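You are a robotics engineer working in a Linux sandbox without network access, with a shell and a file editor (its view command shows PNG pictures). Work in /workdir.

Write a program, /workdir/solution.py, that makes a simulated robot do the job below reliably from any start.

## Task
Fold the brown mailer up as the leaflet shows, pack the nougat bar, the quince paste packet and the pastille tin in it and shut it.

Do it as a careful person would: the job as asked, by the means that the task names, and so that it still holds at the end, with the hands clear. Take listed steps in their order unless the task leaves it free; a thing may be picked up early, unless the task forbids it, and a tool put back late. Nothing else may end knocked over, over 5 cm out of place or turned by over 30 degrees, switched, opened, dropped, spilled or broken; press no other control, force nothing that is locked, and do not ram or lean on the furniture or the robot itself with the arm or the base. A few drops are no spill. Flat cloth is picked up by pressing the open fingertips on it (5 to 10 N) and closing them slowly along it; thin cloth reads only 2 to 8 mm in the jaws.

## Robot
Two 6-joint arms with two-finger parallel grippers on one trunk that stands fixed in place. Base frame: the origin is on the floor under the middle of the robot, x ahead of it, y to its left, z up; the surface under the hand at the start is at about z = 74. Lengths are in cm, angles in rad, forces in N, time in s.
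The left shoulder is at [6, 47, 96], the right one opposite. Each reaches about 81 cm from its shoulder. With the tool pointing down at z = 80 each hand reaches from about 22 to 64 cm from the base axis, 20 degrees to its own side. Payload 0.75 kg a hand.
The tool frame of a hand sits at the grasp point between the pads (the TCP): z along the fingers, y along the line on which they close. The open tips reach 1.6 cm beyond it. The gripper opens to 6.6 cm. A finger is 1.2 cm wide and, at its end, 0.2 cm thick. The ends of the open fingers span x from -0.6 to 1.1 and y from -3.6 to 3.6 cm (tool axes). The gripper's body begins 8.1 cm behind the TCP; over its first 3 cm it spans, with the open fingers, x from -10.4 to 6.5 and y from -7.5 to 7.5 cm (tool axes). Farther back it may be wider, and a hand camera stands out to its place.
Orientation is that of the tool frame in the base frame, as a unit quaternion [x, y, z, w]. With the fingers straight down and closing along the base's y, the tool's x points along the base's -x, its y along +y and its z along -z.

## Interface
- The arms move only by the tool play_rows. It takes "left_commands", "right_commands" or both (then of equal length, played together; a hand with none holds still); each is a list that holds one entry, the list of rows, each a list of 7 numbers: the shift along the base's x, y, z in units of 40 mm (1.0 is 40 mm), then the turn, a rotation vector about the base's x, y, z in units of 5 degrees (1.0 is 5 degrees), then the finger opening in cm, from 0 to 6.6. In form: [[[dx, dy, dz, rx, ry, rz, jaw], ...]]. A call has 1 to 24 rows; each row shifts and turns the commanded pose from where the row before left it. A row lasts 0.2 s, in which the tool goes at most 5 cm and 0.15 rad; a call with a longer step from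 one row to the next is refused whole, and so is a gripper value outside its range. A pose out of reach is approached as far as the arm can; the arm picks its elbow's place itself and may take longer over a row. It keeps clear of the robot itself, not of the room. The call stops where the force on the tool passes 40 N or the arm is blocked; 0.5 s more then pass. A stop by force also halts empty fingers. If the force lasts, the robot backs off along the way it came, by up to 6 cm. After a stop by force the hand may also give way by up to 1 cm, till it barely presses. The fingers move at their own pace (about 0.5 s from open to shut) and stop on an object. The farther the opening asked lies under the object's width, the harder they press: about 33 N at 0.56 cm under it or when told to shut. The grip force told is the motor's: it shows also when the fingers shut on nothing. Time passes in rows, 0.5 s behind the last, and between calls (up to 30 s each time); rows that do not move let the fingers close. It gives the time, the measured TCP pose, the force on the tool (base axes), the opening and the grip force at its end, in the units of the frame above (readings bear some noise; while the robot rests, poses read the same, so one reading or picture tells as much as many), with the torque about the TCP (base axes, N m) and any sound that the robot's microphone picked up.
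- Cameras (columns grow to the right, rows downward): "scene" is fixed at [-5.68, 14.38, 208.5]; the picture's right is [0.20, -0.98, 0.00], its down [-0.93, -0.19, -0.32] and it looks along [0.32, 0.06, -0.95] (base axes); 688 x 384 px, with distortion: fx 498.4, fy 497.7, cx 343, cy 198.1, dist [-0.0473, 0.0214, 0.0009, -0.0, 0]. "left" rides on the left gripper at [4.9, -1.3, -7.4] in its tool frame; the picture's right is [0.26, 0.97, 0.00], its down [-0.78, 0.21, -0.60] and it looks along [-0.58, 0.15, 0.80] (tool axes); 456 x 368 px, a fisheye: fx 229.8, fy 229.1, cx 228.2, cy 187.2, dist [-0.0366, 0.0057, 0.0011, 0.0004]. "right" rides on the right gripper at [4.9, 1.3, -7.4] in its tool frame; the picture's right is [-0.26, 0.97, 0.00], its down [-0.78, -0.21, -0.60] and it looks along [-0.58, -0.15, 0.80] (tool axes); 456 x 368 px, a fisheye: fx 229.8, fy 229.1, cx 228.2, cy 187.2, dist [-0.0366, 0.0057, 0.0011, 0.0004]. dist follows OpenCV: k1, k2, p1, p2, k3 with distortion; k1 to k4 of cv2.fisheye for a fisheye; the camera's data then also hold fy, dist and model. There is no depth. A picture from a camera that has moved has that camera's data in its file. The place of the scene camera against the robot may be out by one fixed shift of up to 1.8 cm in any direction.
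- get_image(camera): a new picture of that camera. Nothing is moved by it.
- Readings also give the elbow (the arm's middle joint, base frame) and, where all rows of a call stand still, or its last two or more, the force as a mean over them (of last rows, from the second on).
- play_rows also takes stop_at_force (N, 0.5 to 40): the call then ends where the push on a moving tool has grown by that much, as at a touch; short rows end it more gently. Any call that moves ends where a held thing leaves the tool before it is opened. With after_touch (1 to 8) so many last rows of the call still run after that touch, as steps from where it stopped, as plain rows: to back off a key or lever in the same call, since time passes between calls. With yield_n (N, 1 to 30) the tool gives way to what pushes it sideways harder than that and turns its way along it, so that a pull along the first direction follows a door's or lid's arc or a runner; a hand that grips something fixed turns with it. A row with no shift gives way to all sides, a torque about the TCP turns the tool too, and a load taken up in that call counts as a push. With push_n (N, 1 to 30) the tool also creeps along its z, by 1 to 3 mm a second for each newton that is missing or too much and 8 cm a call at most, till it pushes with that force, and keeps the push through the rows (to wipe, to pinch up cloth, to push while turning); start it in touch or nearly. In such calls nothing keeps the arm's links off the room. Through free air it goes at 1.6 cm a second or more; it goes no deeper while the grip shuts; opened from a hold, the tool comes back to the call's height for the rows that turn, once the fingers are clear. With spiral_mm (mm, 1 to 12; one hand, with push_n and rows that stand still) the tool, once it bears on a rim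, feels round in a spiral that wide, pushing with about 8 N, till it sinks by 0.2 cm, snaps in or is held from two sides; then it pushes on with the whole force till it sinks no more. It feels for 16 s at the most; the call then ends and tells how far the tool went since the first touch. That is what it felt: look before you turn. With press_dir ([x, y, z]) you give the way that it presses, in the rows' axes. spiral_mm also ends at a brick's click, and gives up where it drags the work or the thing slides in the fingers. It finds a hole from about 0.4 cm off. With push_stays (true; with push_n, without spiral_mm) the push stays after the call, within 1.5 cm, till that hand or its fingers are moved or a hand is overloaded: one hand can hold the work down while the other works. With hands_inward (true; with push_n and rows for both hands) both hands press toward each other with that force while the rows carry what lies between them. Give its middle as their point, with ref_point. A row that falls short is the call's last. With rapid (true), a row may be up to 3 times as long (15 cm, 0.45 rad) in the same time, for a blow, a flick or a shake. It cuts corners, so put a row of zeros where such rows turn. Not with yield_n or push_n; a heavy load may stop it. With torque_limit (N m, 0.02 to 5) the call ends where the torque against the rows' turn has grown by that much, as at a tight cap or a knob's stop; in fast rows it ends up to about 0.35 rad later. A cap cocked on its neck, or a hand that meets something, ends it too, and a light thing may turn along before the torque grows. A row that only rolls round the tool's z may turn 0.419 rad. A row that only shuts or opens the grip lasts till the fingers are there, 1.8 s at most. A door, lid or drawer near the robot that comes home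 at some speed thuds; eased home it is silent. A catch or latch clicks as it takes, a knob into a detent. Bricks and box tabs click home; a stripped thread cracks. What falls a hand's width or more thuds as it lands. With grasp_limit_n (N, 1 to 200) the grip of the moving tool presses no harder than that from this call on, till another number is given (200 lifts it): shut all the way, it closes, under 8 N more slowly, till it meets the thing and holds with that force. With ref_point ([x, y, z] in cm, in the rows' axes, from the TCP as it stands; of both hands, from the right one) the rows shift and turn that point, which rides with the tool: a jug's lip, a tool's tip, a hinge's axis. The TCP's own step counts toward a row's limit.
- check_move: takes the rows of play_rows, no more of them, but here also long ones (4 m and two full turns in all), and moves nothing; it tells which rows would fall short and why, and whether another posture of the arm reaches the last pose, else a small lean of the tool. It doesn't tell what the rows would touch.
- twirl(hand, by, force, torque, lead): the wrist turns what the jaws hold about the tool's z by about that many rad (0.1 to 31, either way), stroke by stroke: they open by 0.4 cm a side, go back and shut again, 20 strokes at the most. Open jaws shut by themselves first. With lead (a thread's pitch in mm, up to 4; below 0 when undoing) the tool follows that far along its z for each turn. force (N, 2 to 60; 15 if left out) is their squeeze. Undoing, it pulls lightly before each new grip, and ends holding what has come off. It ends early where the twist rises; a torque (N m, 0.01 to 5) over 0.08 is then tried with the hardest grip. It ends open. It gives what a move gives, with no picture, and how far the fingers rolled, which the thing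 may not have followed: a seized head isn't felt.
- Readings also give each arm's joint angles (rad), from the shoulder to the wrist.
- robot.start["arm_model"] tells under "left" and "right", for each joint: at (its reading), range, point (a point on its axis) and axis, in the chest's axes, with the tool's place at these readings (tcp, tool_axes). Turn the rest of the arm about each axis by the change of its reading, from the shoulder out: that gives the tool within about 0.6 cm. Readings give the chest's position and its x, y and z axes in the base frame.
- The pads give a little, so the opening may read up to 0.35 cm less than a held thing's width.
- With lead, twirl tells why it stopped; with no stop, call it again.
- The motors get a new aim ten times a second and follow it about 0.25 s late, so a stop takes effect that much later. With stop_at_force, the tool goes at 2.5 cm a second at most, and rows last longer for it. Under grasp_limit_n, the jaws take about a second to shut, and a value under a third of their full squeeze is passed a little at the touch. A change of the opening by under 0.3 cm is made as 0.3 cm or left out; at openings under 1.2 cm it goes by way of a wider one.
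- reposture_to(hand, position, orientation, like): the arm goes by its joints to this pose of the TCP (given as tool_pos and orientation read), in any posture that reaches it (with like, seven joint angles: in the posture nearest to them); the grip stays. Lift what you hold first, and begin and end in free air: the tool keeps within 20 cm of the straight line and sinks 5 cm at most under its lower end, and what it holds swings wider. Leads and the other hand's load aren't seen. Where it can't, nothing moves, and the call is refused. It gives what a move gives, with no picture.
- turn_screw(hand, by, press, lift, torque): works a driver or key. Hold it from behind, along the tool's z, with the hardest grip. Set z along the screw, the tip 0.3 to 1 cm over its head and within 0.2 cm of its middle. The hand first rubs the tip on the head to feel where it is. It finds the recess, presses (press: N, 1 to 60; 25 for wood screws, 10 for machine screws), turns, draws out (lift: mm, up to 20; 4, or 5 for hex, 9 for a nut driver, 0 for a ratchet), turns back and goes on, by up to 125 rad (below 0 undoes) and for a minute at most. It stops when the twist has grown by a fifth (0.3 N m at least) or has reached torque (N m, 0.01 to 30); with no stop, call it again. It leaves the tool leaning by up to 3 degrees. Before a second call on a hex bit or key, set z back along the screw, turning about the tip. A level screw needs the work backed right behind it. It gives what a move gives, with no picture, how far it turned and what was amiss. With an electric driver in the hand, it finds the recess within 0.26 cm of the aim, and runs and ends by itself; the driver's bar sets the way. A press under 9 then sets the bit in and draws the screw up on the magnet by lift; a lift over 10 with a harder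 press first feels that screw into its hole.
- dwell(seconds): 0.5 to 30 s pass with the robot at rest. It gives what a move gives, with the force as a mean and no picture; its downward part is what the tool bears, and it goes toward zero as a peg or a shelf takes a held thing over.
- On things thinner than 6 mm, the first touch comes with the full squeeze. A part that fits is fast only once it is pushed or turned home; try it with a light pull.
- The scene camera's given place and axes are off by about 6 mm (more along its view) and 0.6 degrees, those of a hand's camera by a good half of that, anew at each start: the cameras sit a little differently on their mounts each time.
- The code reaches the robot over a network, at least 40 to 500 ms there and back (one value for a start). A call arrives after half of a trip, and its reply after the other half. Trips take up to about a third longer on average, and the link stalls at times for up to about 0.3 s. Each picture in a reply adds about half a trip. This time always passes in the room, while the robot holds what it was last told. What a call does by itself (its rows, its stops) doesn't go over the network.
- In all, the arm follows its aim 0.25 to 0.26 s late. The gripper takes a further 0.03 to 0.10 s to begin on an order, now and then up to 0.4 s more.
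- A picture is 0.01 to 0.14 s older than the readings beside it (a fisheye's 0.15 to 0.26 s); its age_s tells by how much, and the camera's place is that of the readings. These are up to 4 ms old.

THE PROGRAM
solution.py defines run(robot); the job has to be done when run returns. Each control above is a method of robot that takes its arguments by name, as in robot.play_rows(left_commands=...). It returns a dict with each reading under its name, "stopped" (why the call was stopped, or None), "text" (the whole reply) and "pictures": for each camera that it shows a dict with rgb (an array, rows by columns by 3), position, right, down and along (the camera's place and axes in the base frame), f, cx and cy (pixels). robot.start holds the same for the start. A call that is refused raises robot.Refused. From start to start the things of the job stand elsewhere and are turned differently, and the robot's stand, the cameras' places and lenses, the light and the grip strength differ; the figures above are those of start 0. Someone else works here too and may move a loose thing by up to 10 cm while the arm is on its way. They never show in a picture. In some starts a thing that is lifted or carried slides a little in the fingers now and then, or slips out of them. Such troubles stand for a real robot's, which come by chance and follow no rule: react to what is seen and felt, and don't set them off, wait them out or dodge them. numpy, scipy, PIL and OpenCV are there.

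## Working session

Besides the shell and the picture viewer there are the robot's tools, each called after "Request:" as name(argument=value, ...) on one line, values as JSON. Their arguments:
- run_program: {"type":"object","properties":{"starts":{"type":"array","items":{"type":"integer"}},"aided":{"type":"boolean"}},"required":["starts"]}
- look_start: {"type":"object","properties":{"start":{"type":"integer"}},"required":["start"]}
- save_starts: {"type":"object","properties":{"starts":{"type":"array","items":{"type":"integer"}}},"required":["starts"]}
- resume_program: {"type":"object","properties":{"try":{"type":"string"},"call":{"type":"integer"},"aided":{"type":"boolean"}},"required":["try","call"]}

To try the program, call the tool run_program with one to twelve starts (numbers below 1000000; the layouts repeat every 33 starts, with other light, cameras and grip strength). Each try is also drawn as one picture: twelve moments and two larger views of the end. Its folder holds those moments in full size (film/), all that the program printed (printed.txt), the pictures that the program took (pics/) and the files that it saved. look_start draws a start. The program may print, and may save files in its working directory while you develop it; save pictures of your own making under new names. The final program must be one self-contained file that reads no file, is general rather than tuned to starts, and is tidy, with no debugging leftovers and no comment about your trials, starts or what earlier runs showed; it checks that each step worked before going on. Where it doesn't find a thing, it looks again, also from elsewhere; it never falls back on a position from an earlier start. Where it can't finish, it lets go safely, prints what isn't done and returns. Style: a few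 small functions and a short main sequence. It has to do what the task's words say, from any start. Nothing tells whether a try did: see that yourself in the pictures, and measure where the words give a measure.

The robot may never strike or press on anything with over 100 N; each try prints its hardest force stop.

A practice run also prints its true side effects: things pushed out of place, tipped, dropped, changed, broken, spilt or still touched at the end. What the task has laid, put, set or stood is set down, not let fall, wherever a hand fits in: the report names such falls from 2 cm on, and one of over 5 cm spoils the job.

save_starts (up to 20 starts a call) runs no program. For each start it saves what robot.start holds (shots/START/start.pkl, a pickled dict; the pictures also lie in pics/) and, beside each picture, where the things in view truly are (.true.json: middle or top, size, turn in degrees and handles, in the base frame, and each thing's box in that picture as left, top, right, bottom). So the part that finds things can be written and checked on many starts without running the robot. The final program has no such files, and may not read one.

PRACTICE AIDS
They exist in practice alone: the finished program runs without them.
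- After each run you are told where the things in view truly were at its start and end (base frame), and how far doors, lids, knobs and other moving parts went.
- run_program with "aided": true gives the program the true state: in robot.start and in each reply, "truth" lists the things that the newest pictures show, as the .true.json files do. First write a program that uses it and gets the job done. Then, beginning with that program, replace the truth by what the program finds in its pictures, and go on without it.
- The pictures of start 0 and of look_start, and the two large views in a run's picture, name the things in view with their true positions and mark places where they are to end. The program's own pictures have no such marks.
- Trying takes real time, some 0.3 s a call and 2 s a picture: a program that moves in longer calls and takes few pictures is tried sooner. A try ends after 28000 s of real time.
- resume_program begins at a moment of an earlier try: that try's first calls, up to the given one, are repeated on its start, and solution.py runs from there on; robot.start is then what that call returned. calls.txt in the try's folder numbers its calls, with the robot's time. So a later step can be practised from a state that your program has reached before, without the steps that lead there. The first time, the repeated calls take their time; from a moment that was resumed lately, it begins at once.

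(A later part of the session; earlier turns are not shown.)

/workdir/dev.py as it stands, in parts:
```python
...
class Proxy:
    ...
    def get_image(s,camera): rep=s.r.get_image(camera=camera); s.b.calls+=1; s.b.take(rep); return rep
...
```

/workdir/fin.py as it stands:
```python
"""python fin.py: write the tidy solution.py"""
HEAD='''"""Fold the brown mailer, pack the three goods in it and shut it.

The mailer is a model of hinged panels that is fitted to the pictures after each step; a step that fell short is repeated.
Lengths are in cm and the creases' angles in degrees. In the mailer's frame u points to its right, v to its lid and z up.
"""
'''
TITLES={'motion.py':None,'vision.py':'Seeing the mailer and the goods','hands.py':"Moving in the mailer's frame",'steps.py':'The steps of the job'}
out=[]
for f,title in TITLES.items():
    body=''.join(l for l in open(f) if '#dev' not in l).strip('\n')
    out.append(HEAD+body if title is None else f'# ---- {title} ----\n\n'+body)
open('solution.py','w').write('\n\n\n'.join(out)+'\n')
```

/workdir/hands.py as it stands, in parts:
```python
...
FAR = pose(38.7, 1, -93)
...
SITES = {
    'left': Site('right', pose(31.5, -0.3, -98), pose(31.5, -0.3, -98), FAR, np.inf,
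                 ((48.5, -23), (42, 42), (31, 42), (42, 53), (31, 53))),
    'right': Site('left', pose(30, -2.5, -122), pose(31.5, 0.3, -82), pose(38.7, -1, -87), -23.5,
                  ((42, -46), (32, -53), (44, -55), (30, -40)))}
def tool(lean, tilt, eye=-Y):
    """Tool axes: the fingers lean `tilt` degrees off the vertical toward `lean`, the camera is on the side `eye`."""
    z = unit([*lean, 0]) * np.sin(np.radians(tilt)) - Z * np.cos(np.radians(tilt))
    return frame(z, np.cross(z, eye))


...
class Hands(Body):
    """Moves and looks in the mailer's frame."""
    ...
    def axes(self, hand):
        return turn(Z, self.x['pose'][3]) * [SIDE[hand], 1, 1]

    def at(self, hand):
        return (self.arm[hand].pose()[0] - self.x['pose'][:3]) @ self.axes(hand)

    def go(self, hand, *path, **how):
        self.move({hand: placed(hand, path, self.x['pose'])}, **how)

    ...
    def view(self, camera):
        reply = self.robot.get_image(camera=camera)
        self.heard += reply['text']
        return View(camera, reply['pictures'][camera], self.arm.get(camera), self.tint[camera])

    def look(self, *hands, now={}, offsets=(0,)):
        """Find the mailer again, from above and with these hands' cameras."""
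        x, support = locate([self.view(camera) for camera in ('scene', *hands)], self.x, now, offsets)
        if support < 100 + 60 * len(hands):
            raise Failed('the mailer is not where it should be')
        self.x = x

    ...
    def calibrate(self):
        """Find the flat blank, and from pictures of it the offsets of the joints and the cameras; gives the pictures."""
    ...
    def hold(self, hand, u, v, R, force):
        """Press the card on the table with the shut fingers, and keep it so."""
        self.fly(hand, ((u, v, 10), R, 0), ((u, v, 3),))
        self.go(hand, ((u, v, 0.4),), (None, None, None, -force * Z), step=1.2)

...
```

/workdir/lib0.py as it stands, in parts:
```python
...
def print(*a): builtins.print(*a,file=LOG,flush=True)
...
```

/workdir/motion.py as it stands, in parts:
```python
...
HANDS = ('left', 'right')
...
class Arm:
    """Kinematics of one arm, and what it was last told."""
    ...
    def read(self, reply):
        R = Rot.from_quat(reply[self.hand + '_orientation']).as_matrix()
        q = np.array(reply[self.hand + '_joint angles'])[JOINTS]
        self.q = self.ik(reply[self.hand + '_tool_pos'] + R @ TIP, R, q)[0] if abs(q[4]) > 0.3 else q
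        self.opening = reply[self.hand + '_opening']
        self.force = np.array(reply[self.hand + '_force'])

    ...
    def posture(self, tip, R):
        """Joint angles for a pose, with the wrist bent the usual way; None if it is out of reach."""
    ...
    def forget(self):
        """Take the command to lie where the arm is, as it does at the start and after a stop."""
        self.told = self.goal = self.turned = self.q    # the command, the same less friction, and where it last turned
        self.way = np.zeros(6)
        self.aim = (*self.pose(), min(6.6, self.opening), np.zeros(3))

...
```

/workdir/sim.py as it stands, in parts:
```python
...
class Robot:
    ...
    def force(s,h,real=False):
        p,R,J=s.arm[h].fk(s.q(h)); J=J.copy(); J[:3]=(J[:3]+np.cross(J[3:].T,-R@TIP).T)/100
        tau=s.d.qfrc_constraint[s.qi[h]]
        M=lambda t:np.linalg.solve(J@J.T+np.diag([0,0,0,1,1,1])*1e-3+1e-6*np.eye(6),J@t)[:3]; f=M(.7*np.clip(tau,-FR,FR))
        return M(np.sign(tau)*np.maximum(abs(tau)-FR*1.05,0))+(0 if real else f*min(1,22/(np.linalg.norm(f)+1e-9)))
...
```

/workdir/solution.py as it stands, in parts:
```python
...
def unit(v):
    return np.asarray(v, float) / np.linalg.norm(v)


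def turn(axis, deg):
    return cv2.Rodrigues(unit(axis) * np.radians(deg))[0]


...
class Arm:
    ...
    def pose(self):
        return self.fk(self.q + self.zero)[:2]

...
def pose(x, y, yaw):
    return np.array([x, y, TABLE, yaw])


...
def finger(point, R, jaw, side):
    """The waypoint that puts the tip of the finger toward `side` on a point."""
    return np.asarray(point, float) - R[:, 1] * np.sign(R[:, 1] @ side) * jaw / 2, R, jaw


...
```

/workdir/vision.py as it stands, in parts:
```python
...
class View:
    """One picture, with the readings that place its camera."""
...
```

```bash
cd /workdir; tail -32 runs/047_start263/calls.txt | cut -c1-220; ls runs/047_start263/pics | grep png | tail -24; cat runs/047_start263/printed.txt
```

```text
132 198.8 s get_image
133 199.0 s get_image
134 201.9 s play_rows
135 203.7 s play_rows
136 208.8 s play_rows
137 209.7 s play_rows
138 210.7 s play_rows
139 211.9 s play_rows
140 214.2 s play_rows
141 216.0 s play_rows
142 217.2 s play_rows
143 218.1 s play_rows
144 219.3 s play_rows
145 223.4 s play_rows
146 225.8 s play_rows
147 227.5 s play_rows
148 227.6 s get_image
149 227.8 s get_image
150 227.9 s get_image
151 229.9 s play_rows
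152 230.0 s get_image
153 230.2 s get_image
154 230.4 s get_image
155 236.7 s play_rows
156 236.8 s get_image
157 237.0 s get_image
158 237.2 s get_image
159 239.4 s play_rows
160 239.6 s get_image
161 239.7 s get_image
162 239.9 s get_image
163 257.2 s play_rows
124_left.png
125_right.png
129_scene.png
130_left.png
131_right.png
135_scene.png
136_right.png
148_scene.png
149_left.png
150_right.png
152_scene.png
153_right.png
170_scene.png
171_left.png
172_right.png
174_scene.png
175_left.png
176_right.png
178_scene.png
179_left.png
180_right.png
182_scene.png
183_left.png
184_right.png
the mailer is not where it should be. Not done: the front wall, the back wall, the right wall, the left wall, packing, the flaps of the lid, shutting the lid.
```

View /workdir/runs/047_start263/film.png

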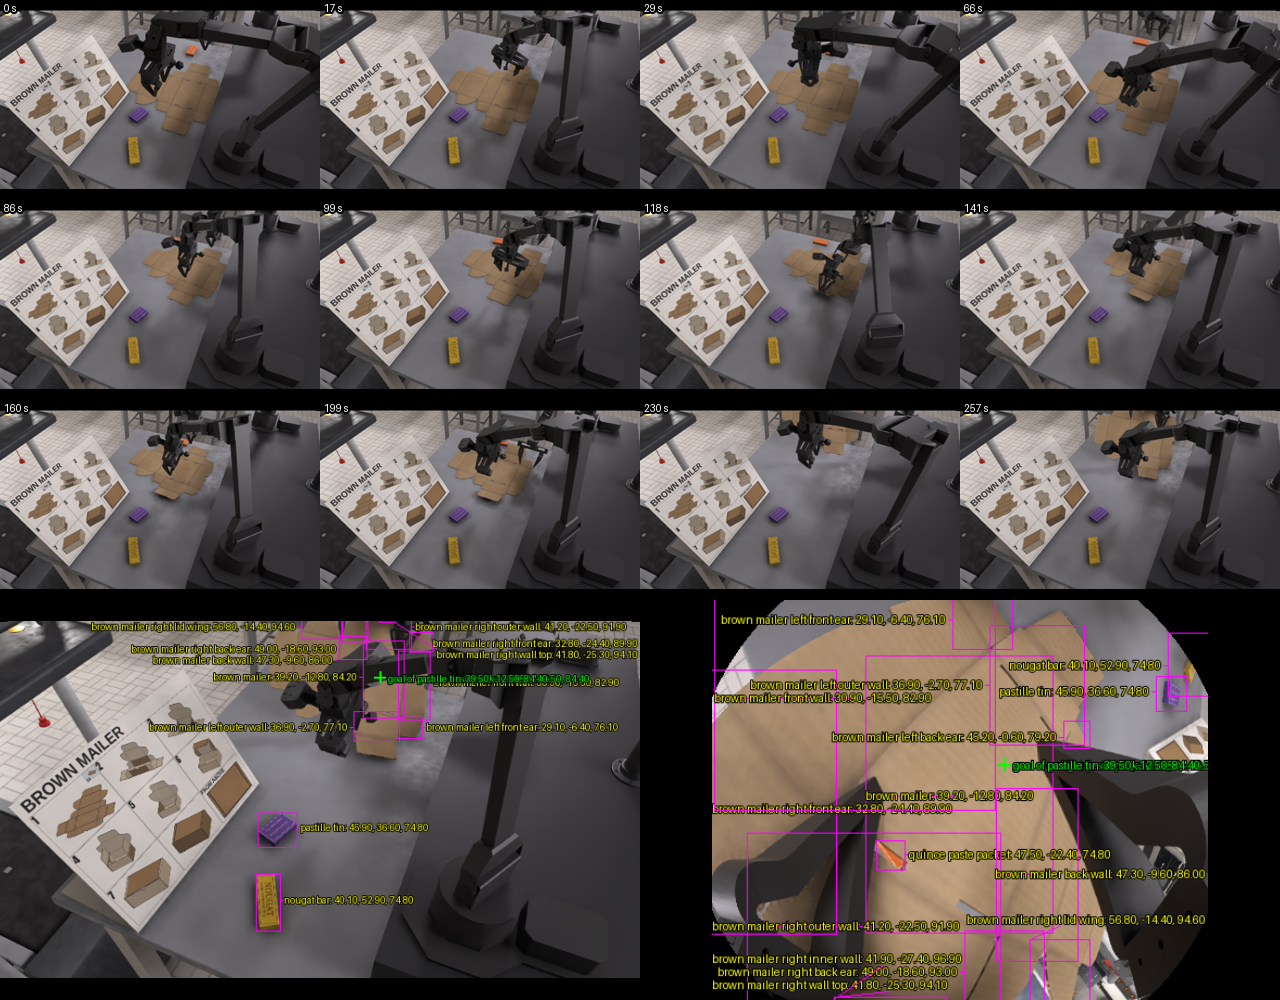

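```bash
cd /workdir/runs/047_start263/pics; python - <<'E'
import cv2,numpy as np
L=[cv2.imread(f'{n}.png') for n in ('153_right','171_left','172_right','175_left','176_right','184_right')]
cv2.imwrite('/workdir/chk_c.png',np.vstack([np.hstack(L[:3]),np.hstack(L[3:])]))
E
cd /workdir; sed -n 125,150p runs/047_start263/calls.txt | tr '\n' ';'; echo; ls runs/047_start263/pics/1[3-7]*.json | tr '\n' ' '; for s in 231 238 256; do echo; grep -n '' runs/047_start$s/calls.txt | sed -n 120,160p | cut -d: -f2 | awk '{printf "%s:%s%s ",$1,$2,substr($4,1,1)}'; done
```

```text
125 189.0 s play_rows;126 190.4 s play_rows;127 193.2 s play_rows;128 193.4 s get_image;129 193.5 s get_image;130 193.7 s get_image;131 198.7 s play_rows;132 198.8 s get_image;133 199.0 s get_image;134 201.9 s play_rows;135 203.7 s play_rows;136 208.8 s play_rows;137 209.7 s play_rows;138 210.7 s play_rows;139 211.9 s play_rows;140 214.2 s play_rows;141 216.0 s play_rows;142 217.2 s play_rows;143 218.1 s play_rows;144 219.3 s play_rows;145 223.4 s play_rows;146 225.8 s play_rows;147 227.5 s play_rows;148 227.6 s get_image;149 227.8 s get_image;150 227.9 s get_image;
runs/047_start263/pics/130_left.json runs/047_start263/pics/131_right.json runs/047_start263/pics/135_scene.json runs/047_start263/pics/136_right.json runs/047_start263/pics/148_scene.json runs/047_start263/pics/149_left.json runs/047_start263/pics/150_right.json runs/047_start263/pics/152_scene.json runs/047_start263/pics/153_right.json runs/047_start263/pics/170_scene.json runs/047_start263/pics/171_left.json runs/047_start263/pics/172_right.json runs/047_start263/pics/174_scene.json runs/047_start263/pics/175_left.json runs/047_start263/pics/176_right.json runs/047_start263/pics/178_scene.json runs/047_start263/pics/179_left.json 
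120:176.5g 121:176.8g 122:179.4p 123:181.3p 124:186.3p 125:187.4p 126:189.4p 127:190.5p 128:191.8p 129:193.3p 130:196.2p 131:196.4g 132:196.7g 133:197.0g 134:201.9p 135:202.1g 136:202.4g 137:205.2p 138:206.9p 139:211.8p 140:214.0p 141:215.1p 142:216.2p 143:218.5p 144:220.6p 145:221.9p 146:223.4p 147:227.4p 148:229.9p 149:231.6p 150:231.8g 151:232.1g 152:232.4g 153:235.7p 154:237.8p 155:243.1p 156:246.5p 157:249.4p 158:264.1d 159:265.6p 160:268.3p 
120:177.8p 121:178.7p 122:179.9p 123:181.4p 124:184.2p 125:184.3g 126:184.4g 127:184.5g 128:189.3p 129:189.4g 130:189.5g 131:192.2p 132:193.9p 133:199.5p 134:200.3p 135:201.3p 136:202.5p 137:204.7p 138:206.5p 139:207.7p 140:209.0p 141:212.8p 142:215.2p 143:216.8p 144:216.9g 145:217.0g 146:217.2g 147:220.5p 148:222.4p 149:227.9p 150:231.1p 151:233.9p 152:248.4d 153:249.8p 154:252.4p 155:257.7p 156:257.8g 157:257.9g 158:258.0g 159:264.2p 160:265.4p 
120:169.1p 121:170.4p 122:171.6p 123:173.0p 124:175.8p 125:175.9g 126:176.1g 127:176.2g 128:180.9p 129:181.0g 130:181.2g 131:183.8p 132:185.6p 133:190.6p 134:192.0p 135:193.0p 136:194.2p 137:196.4p 138:198.2p 139:199.4p 140:200.8p 141:204.6p 142:207.0p 143:208.6p 144:208.7g 145:208.8g 146:208.9g 147:212.0p 148:214.0p 149:219.2p 150:222.4p 151:225.2p 152:239.8d 153:241.2p 154:243.8p 155:249.1p 156:249.2g 157:249.3g 158:249.4g 159:255.7p 160:256.8p 
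```

View /workdir/chk_c.png

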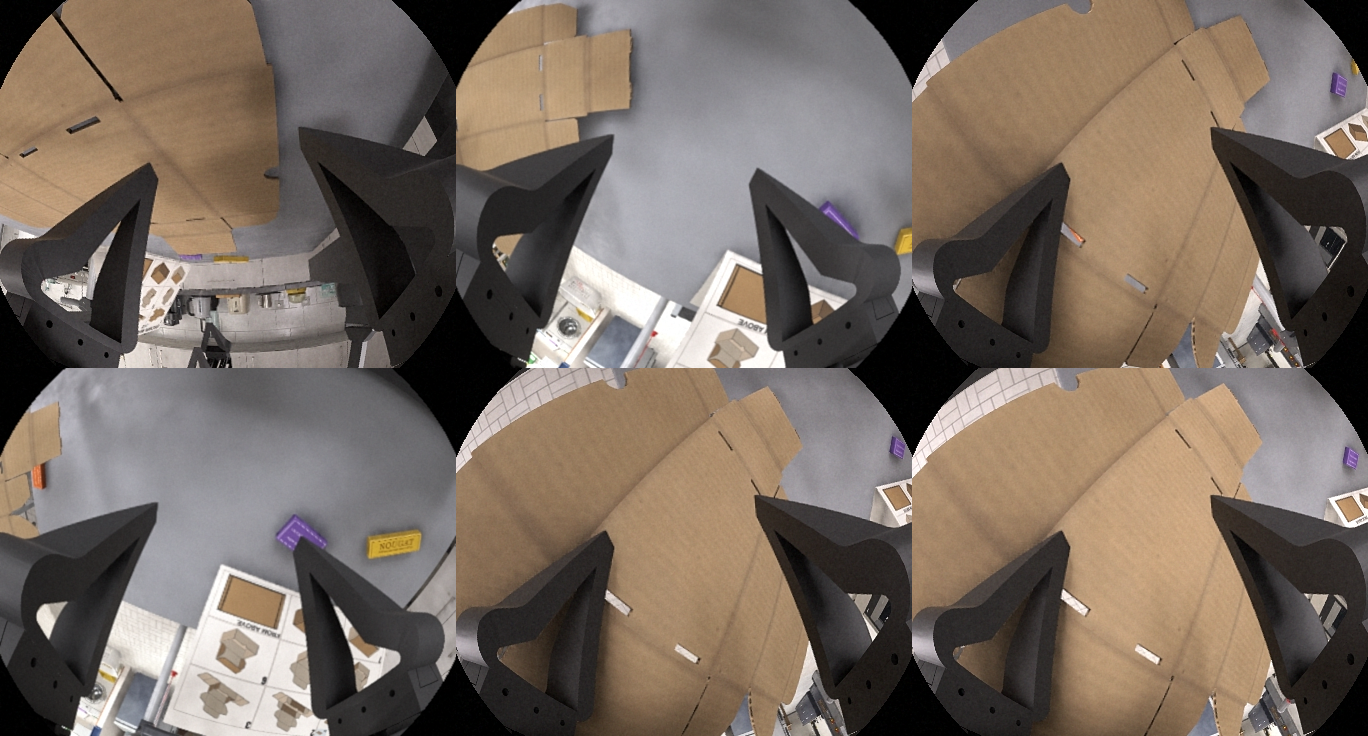

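Request:
save_starts(starts=[263])

```text
shots/263: start.pkl, pics/000_scene.true.json, pics/000_right.true.json, pics/000_left.true.json
```

```bash
cd /workdir; cat runs/047_start263/pics/153_right.json | tr -d ' \n' | cut -c1-700; echo; ls runs/047_start263/pics | grep png | tr '\n' ' '; python chk.py 047
```

```text
{"position":[26.13,-12.54,81.71],"right":[-0.9589,0.2606,0.1116],"down":[0.2032,0.3571,0.9117],"along":[0.1978,0.8969,-0.3955],"f":229.8,"cx":228.2,"cy":187.2,"fy":229.1,"dist":[-0.0366,0.0057,0.0011,0.0004],"model":"fisheye","age_s":0.205}
```

View /workdir/chk_a.png

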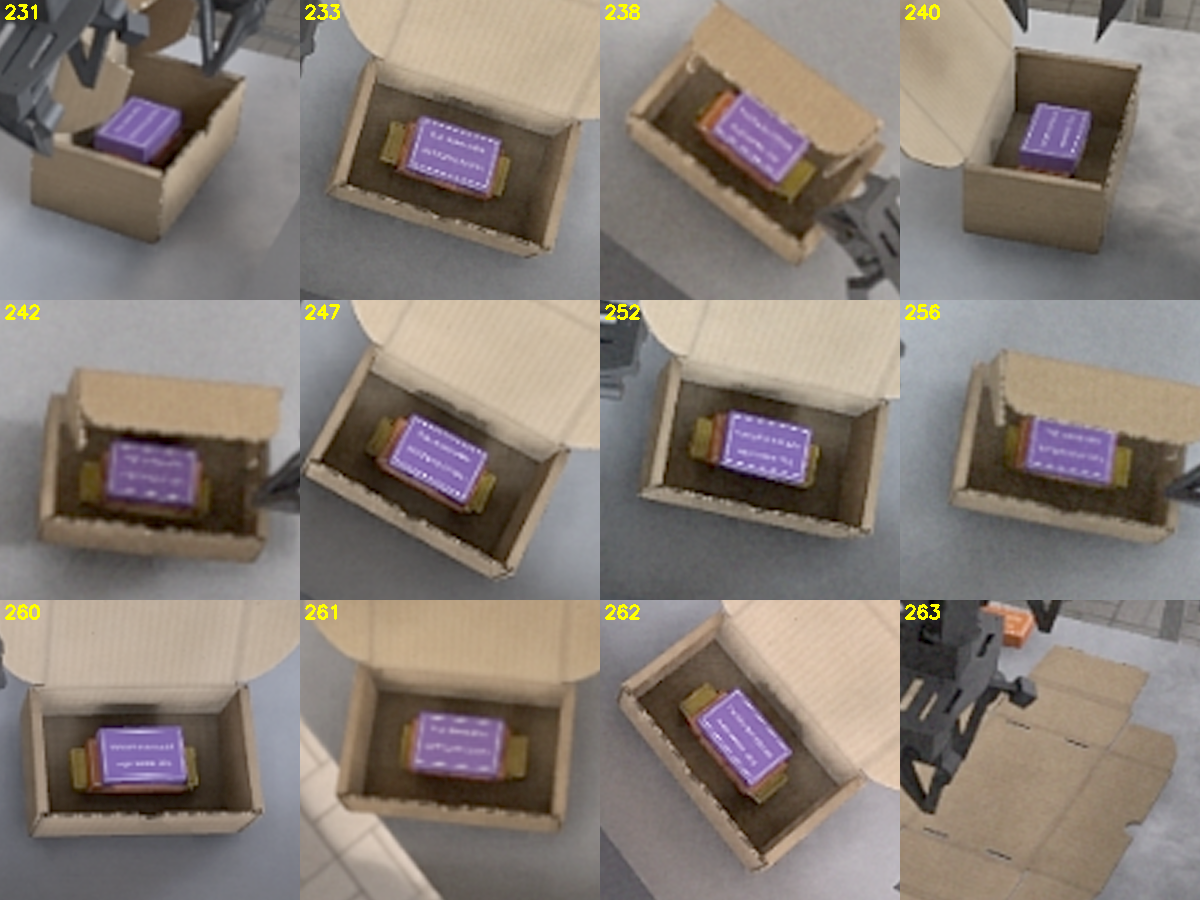

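```bash
cd /workdir; cat > re263.py <<'E'
import pickle,json,base64,zlib
exec(open('old/c20/solution.py').read())
np.set_printoptions(suppress=True,precision=2,linewidth=200)
st=pickle.load(open('shots/263/start.pkl','rb'))
class R: start=st
b=Hands(R); D='runs/047_start263/pics/'
mount={}
for h in HANDS:
    v=View(h,st['pictures'][h],b.arm[h]); mount[h]=(v.at,v.axes)
def load(n):
    cam=n[4:]; p=json.load(open(D+n+'.json')); p['rgb']=cv2.imread(D+n+'.png')[...,::-1].copy(); p.setdefault('model','pinhole')
    a=b.arm.get(cam)
    if a:
        ax=np.array([p[k] for k in('right','down','along')]).T; S=Rot.from_matrix(ax@mount[cam][1].T).as_matrix(); tip=np.array(p['position'])-S@mount[cam][0]
        a.q=a.posture(tip,S); a.opening=6.6
    return View(cam,p,a,b.tint[cam])
seq=iter('068_left 069_right 072_left 073_right 076_left 077_right 078_scene 148_scene 149_left 150_right 152_scene 153_right'.split())
b.view=lambda c:load(next(seq)); b.travel=lambda *a,**k:None
b.calibrate(); print(b.x['pose'],[np.degrees(b.arm[h].zero) for h in HANDS])
b.x.update({'pose':FAR.copy(),'left inner':18,'right inner':18,'right wing':15}); b.look(*HANDS); print(b.x['pose']); b.look('right'); print(b.x['pose'])
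st2={k:v for k,v in st.items() if k!='pictures'}
open('st263.txt','w').write(base64.b64encode(zlib.compress(pickle.dumps(dict(start=st2,x=b.x,tint=b.tint)))).decode())
E
python re263.py
cat > x263.py <<'E'
import pickle,base64,zlib
np.set_printoptions(suppress=True,precision=1,linewidth=200)
def revive(robot):
    m=pickle.loads(zlib.decompress(base64.b64decode(STATE)))
    b=Hands.__new__(Hands); b.robot=robot; b.arm={h:Arm(m['start'],h) for h in HANDS}; b.heard=''; b.x=m['x']; b.tint=m['tint']; b.site=SITES['left']; b.latched=[]; b.again=0
    for h,a in b.arm.items(): a.zero=b.x[h+' joints']; a.read(robot.start); a.forget()
    return b
def tell(b,tag):
    r=b.robot.get_image(camera='scene'); T={t['name']:t for t in r.get('truth',[])}; m=T.get('brown mailer',{})
    print(tag,*(f"{h[0]}{b.at(h)} F{(b.arm[h].force@b.axes(h)).round()}" for h in HANDS),'box',m.get('centre'),m.get('yaw'),m.get('tilt'),'front',T.get('brown mailer front wall',{}).get('now'),'Lo',T.get('brown mailer left outer wall',{}).get('now'))
def run(robot):
    b=revive(robot); hand='right'; tell(b,'start'); b.view('right')
    exec(TRIAL,{**globals(),'b':b,'hand':hand})
E
cat > mkx.py <<'E'
import sys
src='\n\n'.join(''.join(l for l in open(f) if '#dev' not in l) for f in 'motion.py vision.py hands.py steps.py'.split())
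open('solution.py','w').write(src+f"\nSTATE={open('st263.txt').read()!r}\nTRIAL={sys.stdin.read()!r}\n"+open('x263.py').read())
E
python mkx.py <<'E'
p=b.at(hand)-0.5*Z; out=-Y
b.hold('left',4,1,tool((-1,0),38),16); tell(b,'held')
for z in (1,2,3,4.5,6):
    b.go(hand,(p+z/3*out+z*Z,None,6.6),grasp_limit_n=200,may_stop=True); tell(b,f'up{z}')
b.view('right'); b.view('left')
E
python -m py_compile solution.py
```

```text
[ 31.51  -0.19  74.   -97.67] [array([ 0.21, -0.18,  0.12,  0.17, -3.04, -0.6 ]), array([-0.23,  0.2 ,  0.06, -1.55, -1.5 , -1.91])]
[ 38.27   1.44  74.   -91.46]
[ 38.24   1.58  74.   -91.56]
```

Request:
resume_program(try="047_start263", call=139, aided=true)

```text
start 263: the program ran to its end; ended at 223 s after 18 calls; force stops 1, the hardest at 40 N; side effects: treat box is still touched; picture: runs/049_start263/film.png
truly, at the start (base frame, cm): brown mailer middle [30.3, 16.0, 74.1], turned -88.0 degrees; nougat bar middle [40.1, 52.9, 74.8], turned 121.0 degrees; brown mailer inside top [30.7, 16.0, 74.3], turned -88.0 degrees; quince paste packet middle [39.1, -16.5, 74.8], turned -90.0 degrees; pastille tin middle [45.9, 36.6, 74.8], turned 72.0 degrees; brown mailer right outer wall middle [30.7, 3.4, 74.1], turned to -0.0 degrees (shut 90.0, open 0.0); brown mailer right wall top middle [30.8, -0.2, 74.1], turned to 0.0 degrees (shut 90.0, open 0.0); brown mailer right inner wall middle [30.9, -3.7, 74.1], turned to 0.0 degrees (shut 90.0, open 0.0); brown mailer right front ear middle [21.9, 4.3, 74.1], turned to -0.0 degrees (shut 90.0, open 0.0); brown mailer right back ear middle [39.4, 4.8, 74.1], turned to 0.0 degrees (shut 90.0, open 0.0); brown mailer front wall middle [21.5, 15.8, 74.1], turned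 to 0.0 degrees (shut 90.0, open 0.0); brown mailer back wall middle [39.2, 16.3, 74.1], turned to -0.0 degrees (shut 90.0, open 0.0); brown mailer right lid wing middle [48.3, 6.0, 74.1], turned to 0.0 degrees (shut 90.0, open 0.0); brown mailer lid middle [48.0, 16.6, 74.1], turned to -0.0 degrees (shut 90.0, open 0.0); brown mailer left inner wall middle [29.7, 35.7, 74.1], turned to 0.0 degrees (shut 90.0, open 0.0); brown mailer left wall top middle [29.8, 32.2, 74.1], turned to 0.0 degrees (shut 90.0, open 0.0)
truly, at the end (base frame, cm): brown mailer middle [36.7, 0.8, 76.4], turned -95.0 degrees; nougat bar middle [40.1, 52.9, 74.8], turned 121.0 degrees; brown mailer inside top [37.2, 0.8, 76.5], turned -95.0 degrees; quince paste packet middle [47.5, -22.4, 74.8], turned -180.0 degrees; pastille tin middle [45.9, 36.6, 74.8], turned 72.0 degrees; brown mailer right front ear middle [27.2, -9.4, 79.9], turned to 0.0 degrees (shut 90.0, open 0.0); brown mailer left outer wall middle [37.8, 13.1, 74.3], turned to 13.3 degrees (shut 90.0, open 0.0); brown mailer front wall middle [28.0, 1.7, 77.3], turned to 13.3 degrees (shut 90.0, open 0.0); brown mailer back wall middle [45.6, 0.0, 76.4], turned to 3.2 degrees (shut 90.0, open 0.0); brown mailer right outer wall middle [35.7, -11.4, 79.3], turned to 0.1 degrees (shut 90.0, open 0.0); brown mailer left back ear middle [46.4, 11.3, 74.3], turned to 12.2 degrees (shut 90.0, open 0.0); brown mailer left wall top middle [38.1, 16.7, 74.3], turned to 0.2 degrees (shut 90.0, open 0.0); brown mailer right wall top middle [35.4, -14.9, 80.1], turned to -0.7 degrees (shut 90.0, open 0.0); brown mailer left front ear middle [29.2, 12.9, 75.0], turned to 9.2 degrees (shut 90.0, open 0.0); brown mailer right inner wall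 middle [35.2, -17.9, 81.8], turned to 18.9 degrees (shut 90.0, open 0.0); brown mailer left inner wall middle [38.4, 20.0, 75.3], turned to 18.9 degrees (shut 90.0, open 0.0)
truly, parts that move: brown mailer right outer wall turns from 90 (shut) to 0 (open) degrees: -0 at the start, -0 to 0.1 on the way, 0.1 at the end; brown mailer right wall top turns from 90 (shut) to 0 (open) degrees: 0 at the start, -0.7 to 3.3 on the way, -0.7 at the end; brown mailer right inner wall turns from 90 (shut) to 0 (open) degrees: 0 at the start, 0 to 45.2 on the way, 18.9 at the end; brown mailer right front ear turns from 90 (shut) to 0 (open) degrees: -0 at the start, -0 to -0 on the way, 0 at the end; brown mailer right back ear turns from 90 (shut) to 0 (open) degrees: 0 at the start, 0 to 0 on the way, 0 at the end; brown mailer front wall turns from 90 (shut) to 0 (open) degrees: 0 at the start, 0 to 42.4 on the way, 13.3 at the end; brown mailer back wall turns from 90 (shut) to 0 (open) degrees: -0 at the start, -0 to 3.2 on the way, 3.2 at the end; brown mailer right lid wing turns from 90 (shut) to 0 (open) degrees: 0 at the start, 0 to 40.2 on the way, 16.1 at the end
start l[18.2 -0.2 15.6] F[-1.  2. -2.] r[ 6.4 -7.6  3. ] F[-8.  8. -6.] box [37.7, 1.7, 74.2] -93.0 1 front 16.7 Lo 0.1
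held l[4.2 1.3 0.5] F[-8. 11. 18.] r[ 6.5 -7.7  3. ] F[-9.  8. -8.] box [37.6, 1.6, 74.2] -93.0 1 front 16.7 Lo 0.6
up1 l[4.1 1.1 0.5] F[-7.  7. 20.] r[ 6.5 -7.9  3.2] F[-17.  17. -16.] box [37.4, 1.5, 74.4] -93.0 1 front 16.7 Lo 1.4
up2 l[3.9 1.  0.8] F[-5.  3. 24.] r[ 6.6 -8.1  3.9] F[-19.  19. -19.] box [37.3, 1.4, 74.8] -93.0 4 front 16.7 Lo 4.1
up3 l[3.8 0.9 1. ] F[-5.  1. 28.] r[ 6.7 -8.2  4.8] F[-20.  20. -20.] box [37.2, 1.3, 75.3] -94.0 7 front 16.7 Lo 7.2
up4.5 l[3.5 0.7 1.4] F[-4. -3. 30.] r[ 6.7 -8.5  5.7] F[-18.  19. -22.] box [36.9, 1.0, 75.9] -94.0 11 front 13.5 Lo 10.9
up6 l[3.2 0.6 1.7] F[-8. -1. 26.] r[ 6.8 -8.8  6.7] F[ 1. -3. -4.] box [36.7, 0.8, 76.4] -95.0 13 front 13.3 Lo 13.3
```

```bash
cd /workdir; ls runs/049_start263/pics | grep png | tr '\n' ' '; python - <<'E'
import cv2,numpy as np,glob
R=sorted(glob.glob('runs/049_start263/pics/*_right.png')); L=sorted(glob.glob('runs/049_start263/pics/*_left.png'))
ims=[cv2.imread(p) for p in (R[-2],R[-1],L[-1])]
z=[cv2.resize(np.uint8(255*(i[120:212,95:209]/255)**.6),(456,368),interpolation=cv2.INTER_CUBIC) for i in ims]
cv2.imwrite('chk_c.png',np.vstack([np.hstack(ims),np.hstack(z)]))
E
```

```text
167_scene.png 168_right.png 171_scene.png 173_scene.png 175_scene.png 177_scene.png 179_scene.png 182_scene.png 183_right.png 184_left.png 
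```

View /workdir/chk_c.png

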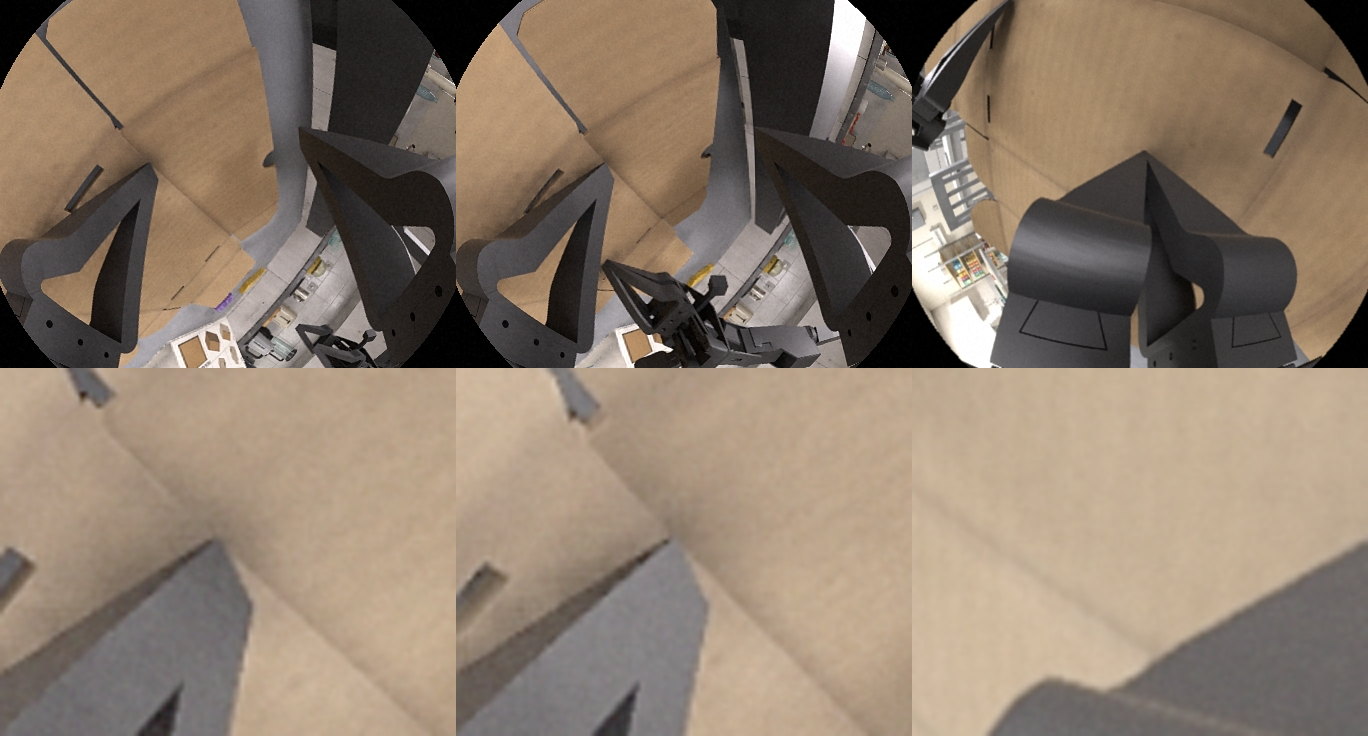

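```bash
cd /workdir; cat >> x263.py <<'E'
def tilt(b):
    return {t['name']:t for t in b.robot.get_image(camera='scene').get('truth',[])}.get('brown mailer',{}).get('tilt',-1)
E
python mkx.py <<'E'
p=b.at(hand)-0.3*Z; out=-Y; R=b.axes(hand).T@b.arm[hand].pose()[1]; print(R[:,2],R[:,1])
b.hold('left',4,1,tool((-1,0),38),16); tell(b,'held')
for name,d in (('axis',-R[:,2]),('inward',unit((0,1,0.5))),('along',unit((1,0,0.5)))):
    for s in (1.5,3,5):
        b.go(hand,(p+s*d,None,6.6),grasp_limit_n=200,may_stop=True); tell(b,f'{name}{s}')
    if tilt(b)<1: print('FREE',name); break
    b.go(hand,(p,),may_stop=True)
E
python -m py_compile solution.py
```

```text
(no output)
```

Request:
resume_program(try="047_start263", call=139, aided=true)

```text
start 263: the program ran to its end; ended at 229 s after 29 calls; force stops 0; side effects: treat box is still touched; picture: runs/050_start263/film.png
truly, at the start (base frame, cm): brown mailer middle [30.3, 16.0, 74.1], turned -88.0 degrees; nougat bar middle [40.1, 52.9, 74.8], turned 121.0 degrees; brown mailer inside top [30.7, 16.0, 74.3], turned -88.0 degrees; quince paste packet middle [39.1, -16.5, 74.8], turned -90.0 degrees; pastille tin middle [45.9, 36.6, 74.8], turned 72.0 degrees; brown mailer right outer wall middle [30.7, 3.4, 74.1], turned to -0.0 degrees (shut 90.0, open 0.0); brown mailer right wall top middle [30.8, -0.2, 74.1], turned to 0.0 degrees (shut 90.0, open 0.0); brown mailer right inner wall middle [30.9, -3.7, 74.1], turned to 0.0 degrees (shut 90.0, open 0.0); brown mailer right front ear middle [21.9, 4.3, 74.1], turned to -0.0 degrees (shut 90.0, open 0.0); brown mailer right back ear middle [39.4, 4.8, 74.1], turned to 0.0 degrees (shut 90.0, open 0.0); brown mailer front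 wall middle [21.5, 15.8, 74.1], turned to 0.0 degrees (shut 90.0, open 0.0); brown mailer back wall middle [39.2, 16.3, 74.1], turned to -0.0 degrees (shut 90.0, open 0.0); brown mailer right lid wing middle [48.3, 6.0, 74.1], turned to 0.0 degrees (shut 90.0, open 0.0); brown mailer lid middle [48.0, 16.6, 74.1], turned to -0.0 degrees (shut 90.0, open 0.0); brown mailer left inner wall middle [29.7, 35.7, 74.1], turned to 0.0 degrees (shut 90.0, open 0.0); brown mailer left wall top middle [29.8, 32.2, 74.1], turned to 0.0 degrees (shut 90.0, open 0.0)
truly, at the end (base frame, cm): brown mailer middle [37.4, 0.5, 74.1], turned -89.0 degrees; nougat bar middle [40.1, 52.9, 74.8], turned 121.0 degrees; brown mailer inside top [37.8, 0.5, 74.3], turned -89.0 degrees; quince paste packet middle [47.5, -22.4, 74.8], turned -180.0 degrees; pastille tin middle [45.9, 36.6, 74.8], turned 72.0 degrees; brown mailer right front ear middle [29.0, -11.2, 75.0], turned to 0.0 degrees (shut 90.0, open 0.0); brown mailer left outer wall middle [37.2, 13.1, 74.2], turned to 0.5 degrees (shut 90.0, open 0.0); brown mailer front wall middle [28.7, 0.3, 75.0], turned to 15.1 degrees (shut 90.0, open 0.0); brown mailer left back ear middle [45.9, 12.2, 74.2], turned to 1.3 degrees (shut 90.0, open 0.0); brown mailer left wall top middle [37.1, 16.7, 74.2], turned to 0.2 degrees (shut 90.0, open 0.0); brown mailer right outer wall middle [37.7, -12.1, 74.2], turned to 0.5 degrees (shut 90.0, open 0.0); brown mailer back wall middle [46.3, 0.7, 74.1], turned to 0.0 degrees (shut 90.0, open 0.0); brown mailer left front ear middle [28.5, 11.8, 75.0], turned to 1.2 degrees (shut 90.0, open 0.0); brown mailer right wall top middle [37.8, -15.7, 74.2], turned to -0.7 degrees (shut 90.0,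 open 0.0); brown mailer left inner wall middle [37.0, 20.0, 75.3], turned to 18.8 degrees (shut 90.0, open 0.0); brown mailer right inner wall middle [37.8, -19.1, 75.2], turned to 18.8 degrees (shut 90.0, open 0.0)
truly, parts that move: brown mailer right outer wall turns from 90 (shut) to 0 (open) degrees: -0 at the start, -0 to 0.5 on the way, 0.5 at the end; brown mailer right wall top turns from 90 (shut) to 0 (open) degrees: 0 at the start, -0.7 to 0 on the way, -0.7 at the end; brown mailer right inner wall turns from 90 (shut) to 0 (open) degrees: 0 at the start, 0 to 18.9 on the way, 18.8 at the end; brown mailer right front ear turns from 90 (shut) to 0 (open) degrees: -0 at the start, -0 to -0 on the way, 0 at the end; brown mailer right back ear turns from 90 (shut) to 0 (open) degrees: 0 at the start, 0 to 0 on the way, 0 at the end; brown mailer front wall turns from 90 (shut) to 0 (open) degrees: 0 at the start, 0 to 16.7 on the way, 15.1 at the end; brown mailer back wall turns from 90 (shut) to 0 (open) degrees: -0 at the start, -0.1 to 1.7 on the way, 0 at the end; brown mailer right lid wing turns from 90 (shut) to 0 (open) degrees: 0 at the start, 0 to 0 on the way, 0 at the end
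start l[18.2 -0.2 15.6] F[-1.  2. -2.] r[ 6.4 -7.6  3. ] F[-8.  8. -6.] box [37.7, 1.7, 74.2] -93.0 1 front 16.7 Lo 0.1
[-0.5 -0.6 -0.6] [-0.  -0.7  0.7]
held l[4.1 1.3 0.5] F[-8.  9. 18.] r[ 6.5 -7.7  3. ] F[-10.   8.  -8.] box [37.6, 1.6, 74.2] -93.0 1 front 16.7 Lo 0.6
axis1.5 l[4.1 1.3 0.6] F[-10.   8.  18.] r[ 6.7 -7.5  3.4] F[-14.   4. -14.] box [37.7, 1.5, 74.5] -91.0 2 front 16.7 Lo 2.2
axis3 l[3.8 1.2 0.9] F[-11.   6.  20.] r[ 7.5 -6.7  4.2] F[-12.  -0. -16.] box [37.9, 1.1, 75.0] -87.0 5 front 16.7 Lo 5.1
axis5 l[3.6 1.2 1.2] F[-12.   7.  22.] r[ 8.2 -5.7  5.3] F[-14.  -1. -18.] box [38.3, 0.7, 75.6] -82.0 9 front 15.6 Lo 9.1
inward1.5 l[4.3 0.9 0.4] F[-1. -1. 22.] r[ 7.1 -6.8  2.9] F[ 16. -15.  -1.] box [37.8, 1.5, 74.2] -86.0 0 front 15.5 Lo 0.7
inward3 l[4.6 1.3 0.5] F[ 0.  2. 23.] r[ 7.1 -6.   3.2] F[ 16. -20.  -3.] box [38.3, 1.7, 74.4] -85.0 1 front 15.5 Lo 1.3
inward5 l[4.8 1.8 0.8] F[ 1.  4. 24.] r[ 7.2 -4.4  3.9] F[ 17. -22.  -3.] box [39.3, 1.8, 74.8] -80.0 4 front 15.5 Lo 3.9
along1.5 l[3.9 0.6 0.6] F[-5. -3. 23.] r[ 7.5 -7.5  3.4] F[-20.  14. -17.] box [37.3, 1.1, 74.5] -88.0 2 front 15.5 Lo 2.4
along3 l[3.4 0.2 0.9] F[-8. -5. 25.] r[ 8.2 -7.7  4.4] F[-30.  17. -18.] box [37.0, 0.5, 75.1] -87.0 6 front 15.5 Lo 5.8
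along5 l[ 3.  -0.2  1.1] F[-10.  -6.  21.] r[ 9.9 -7.6  5.4] F[-26.  17. -16.] box [36.6, -1.0, 75.7] -84.0 9 front 15.3 Lo 9.4
```

```bash
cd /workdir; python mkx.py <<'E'
R=b.axes(hand).T@b.arm[hand].pose()[1]; y=R[:,1]*np.sign(R[1,1]); P=b.at(hand)-0.3*Z+3.3*y; print(P)
b.hold('left',4,1,tool((-1,0),38),16); tell(b,'held')
for name,S in (('lean15',turn(Y,-15)),('lean45',turn(Y,15)),('roll20',turn(X,22)),('roll0',turn(X,42)),('roll-15',turn(X,55)),('twist',turn(R[:,2],25)),('twist-',turn(R[:,2],-25))):
    try:
        b.go(hand,finger(P,S@R,6.6,Y),grasp_limit_n=200,may_stop=True,angle=0.06); tell(b,name)
        b.go(hand,finger(P+3.5*Z,S@R,6.6,Y),may_stop=True); tell(b,' up')
        if tilt(b)<1: print('FREE',name); break
        b.go(hand,finger(P,S@R,6.6,Y),may_stop=True)
    except Failed as e: print(name,e)
E
python -m py_compile solution.py
```

```text
(no output)
```

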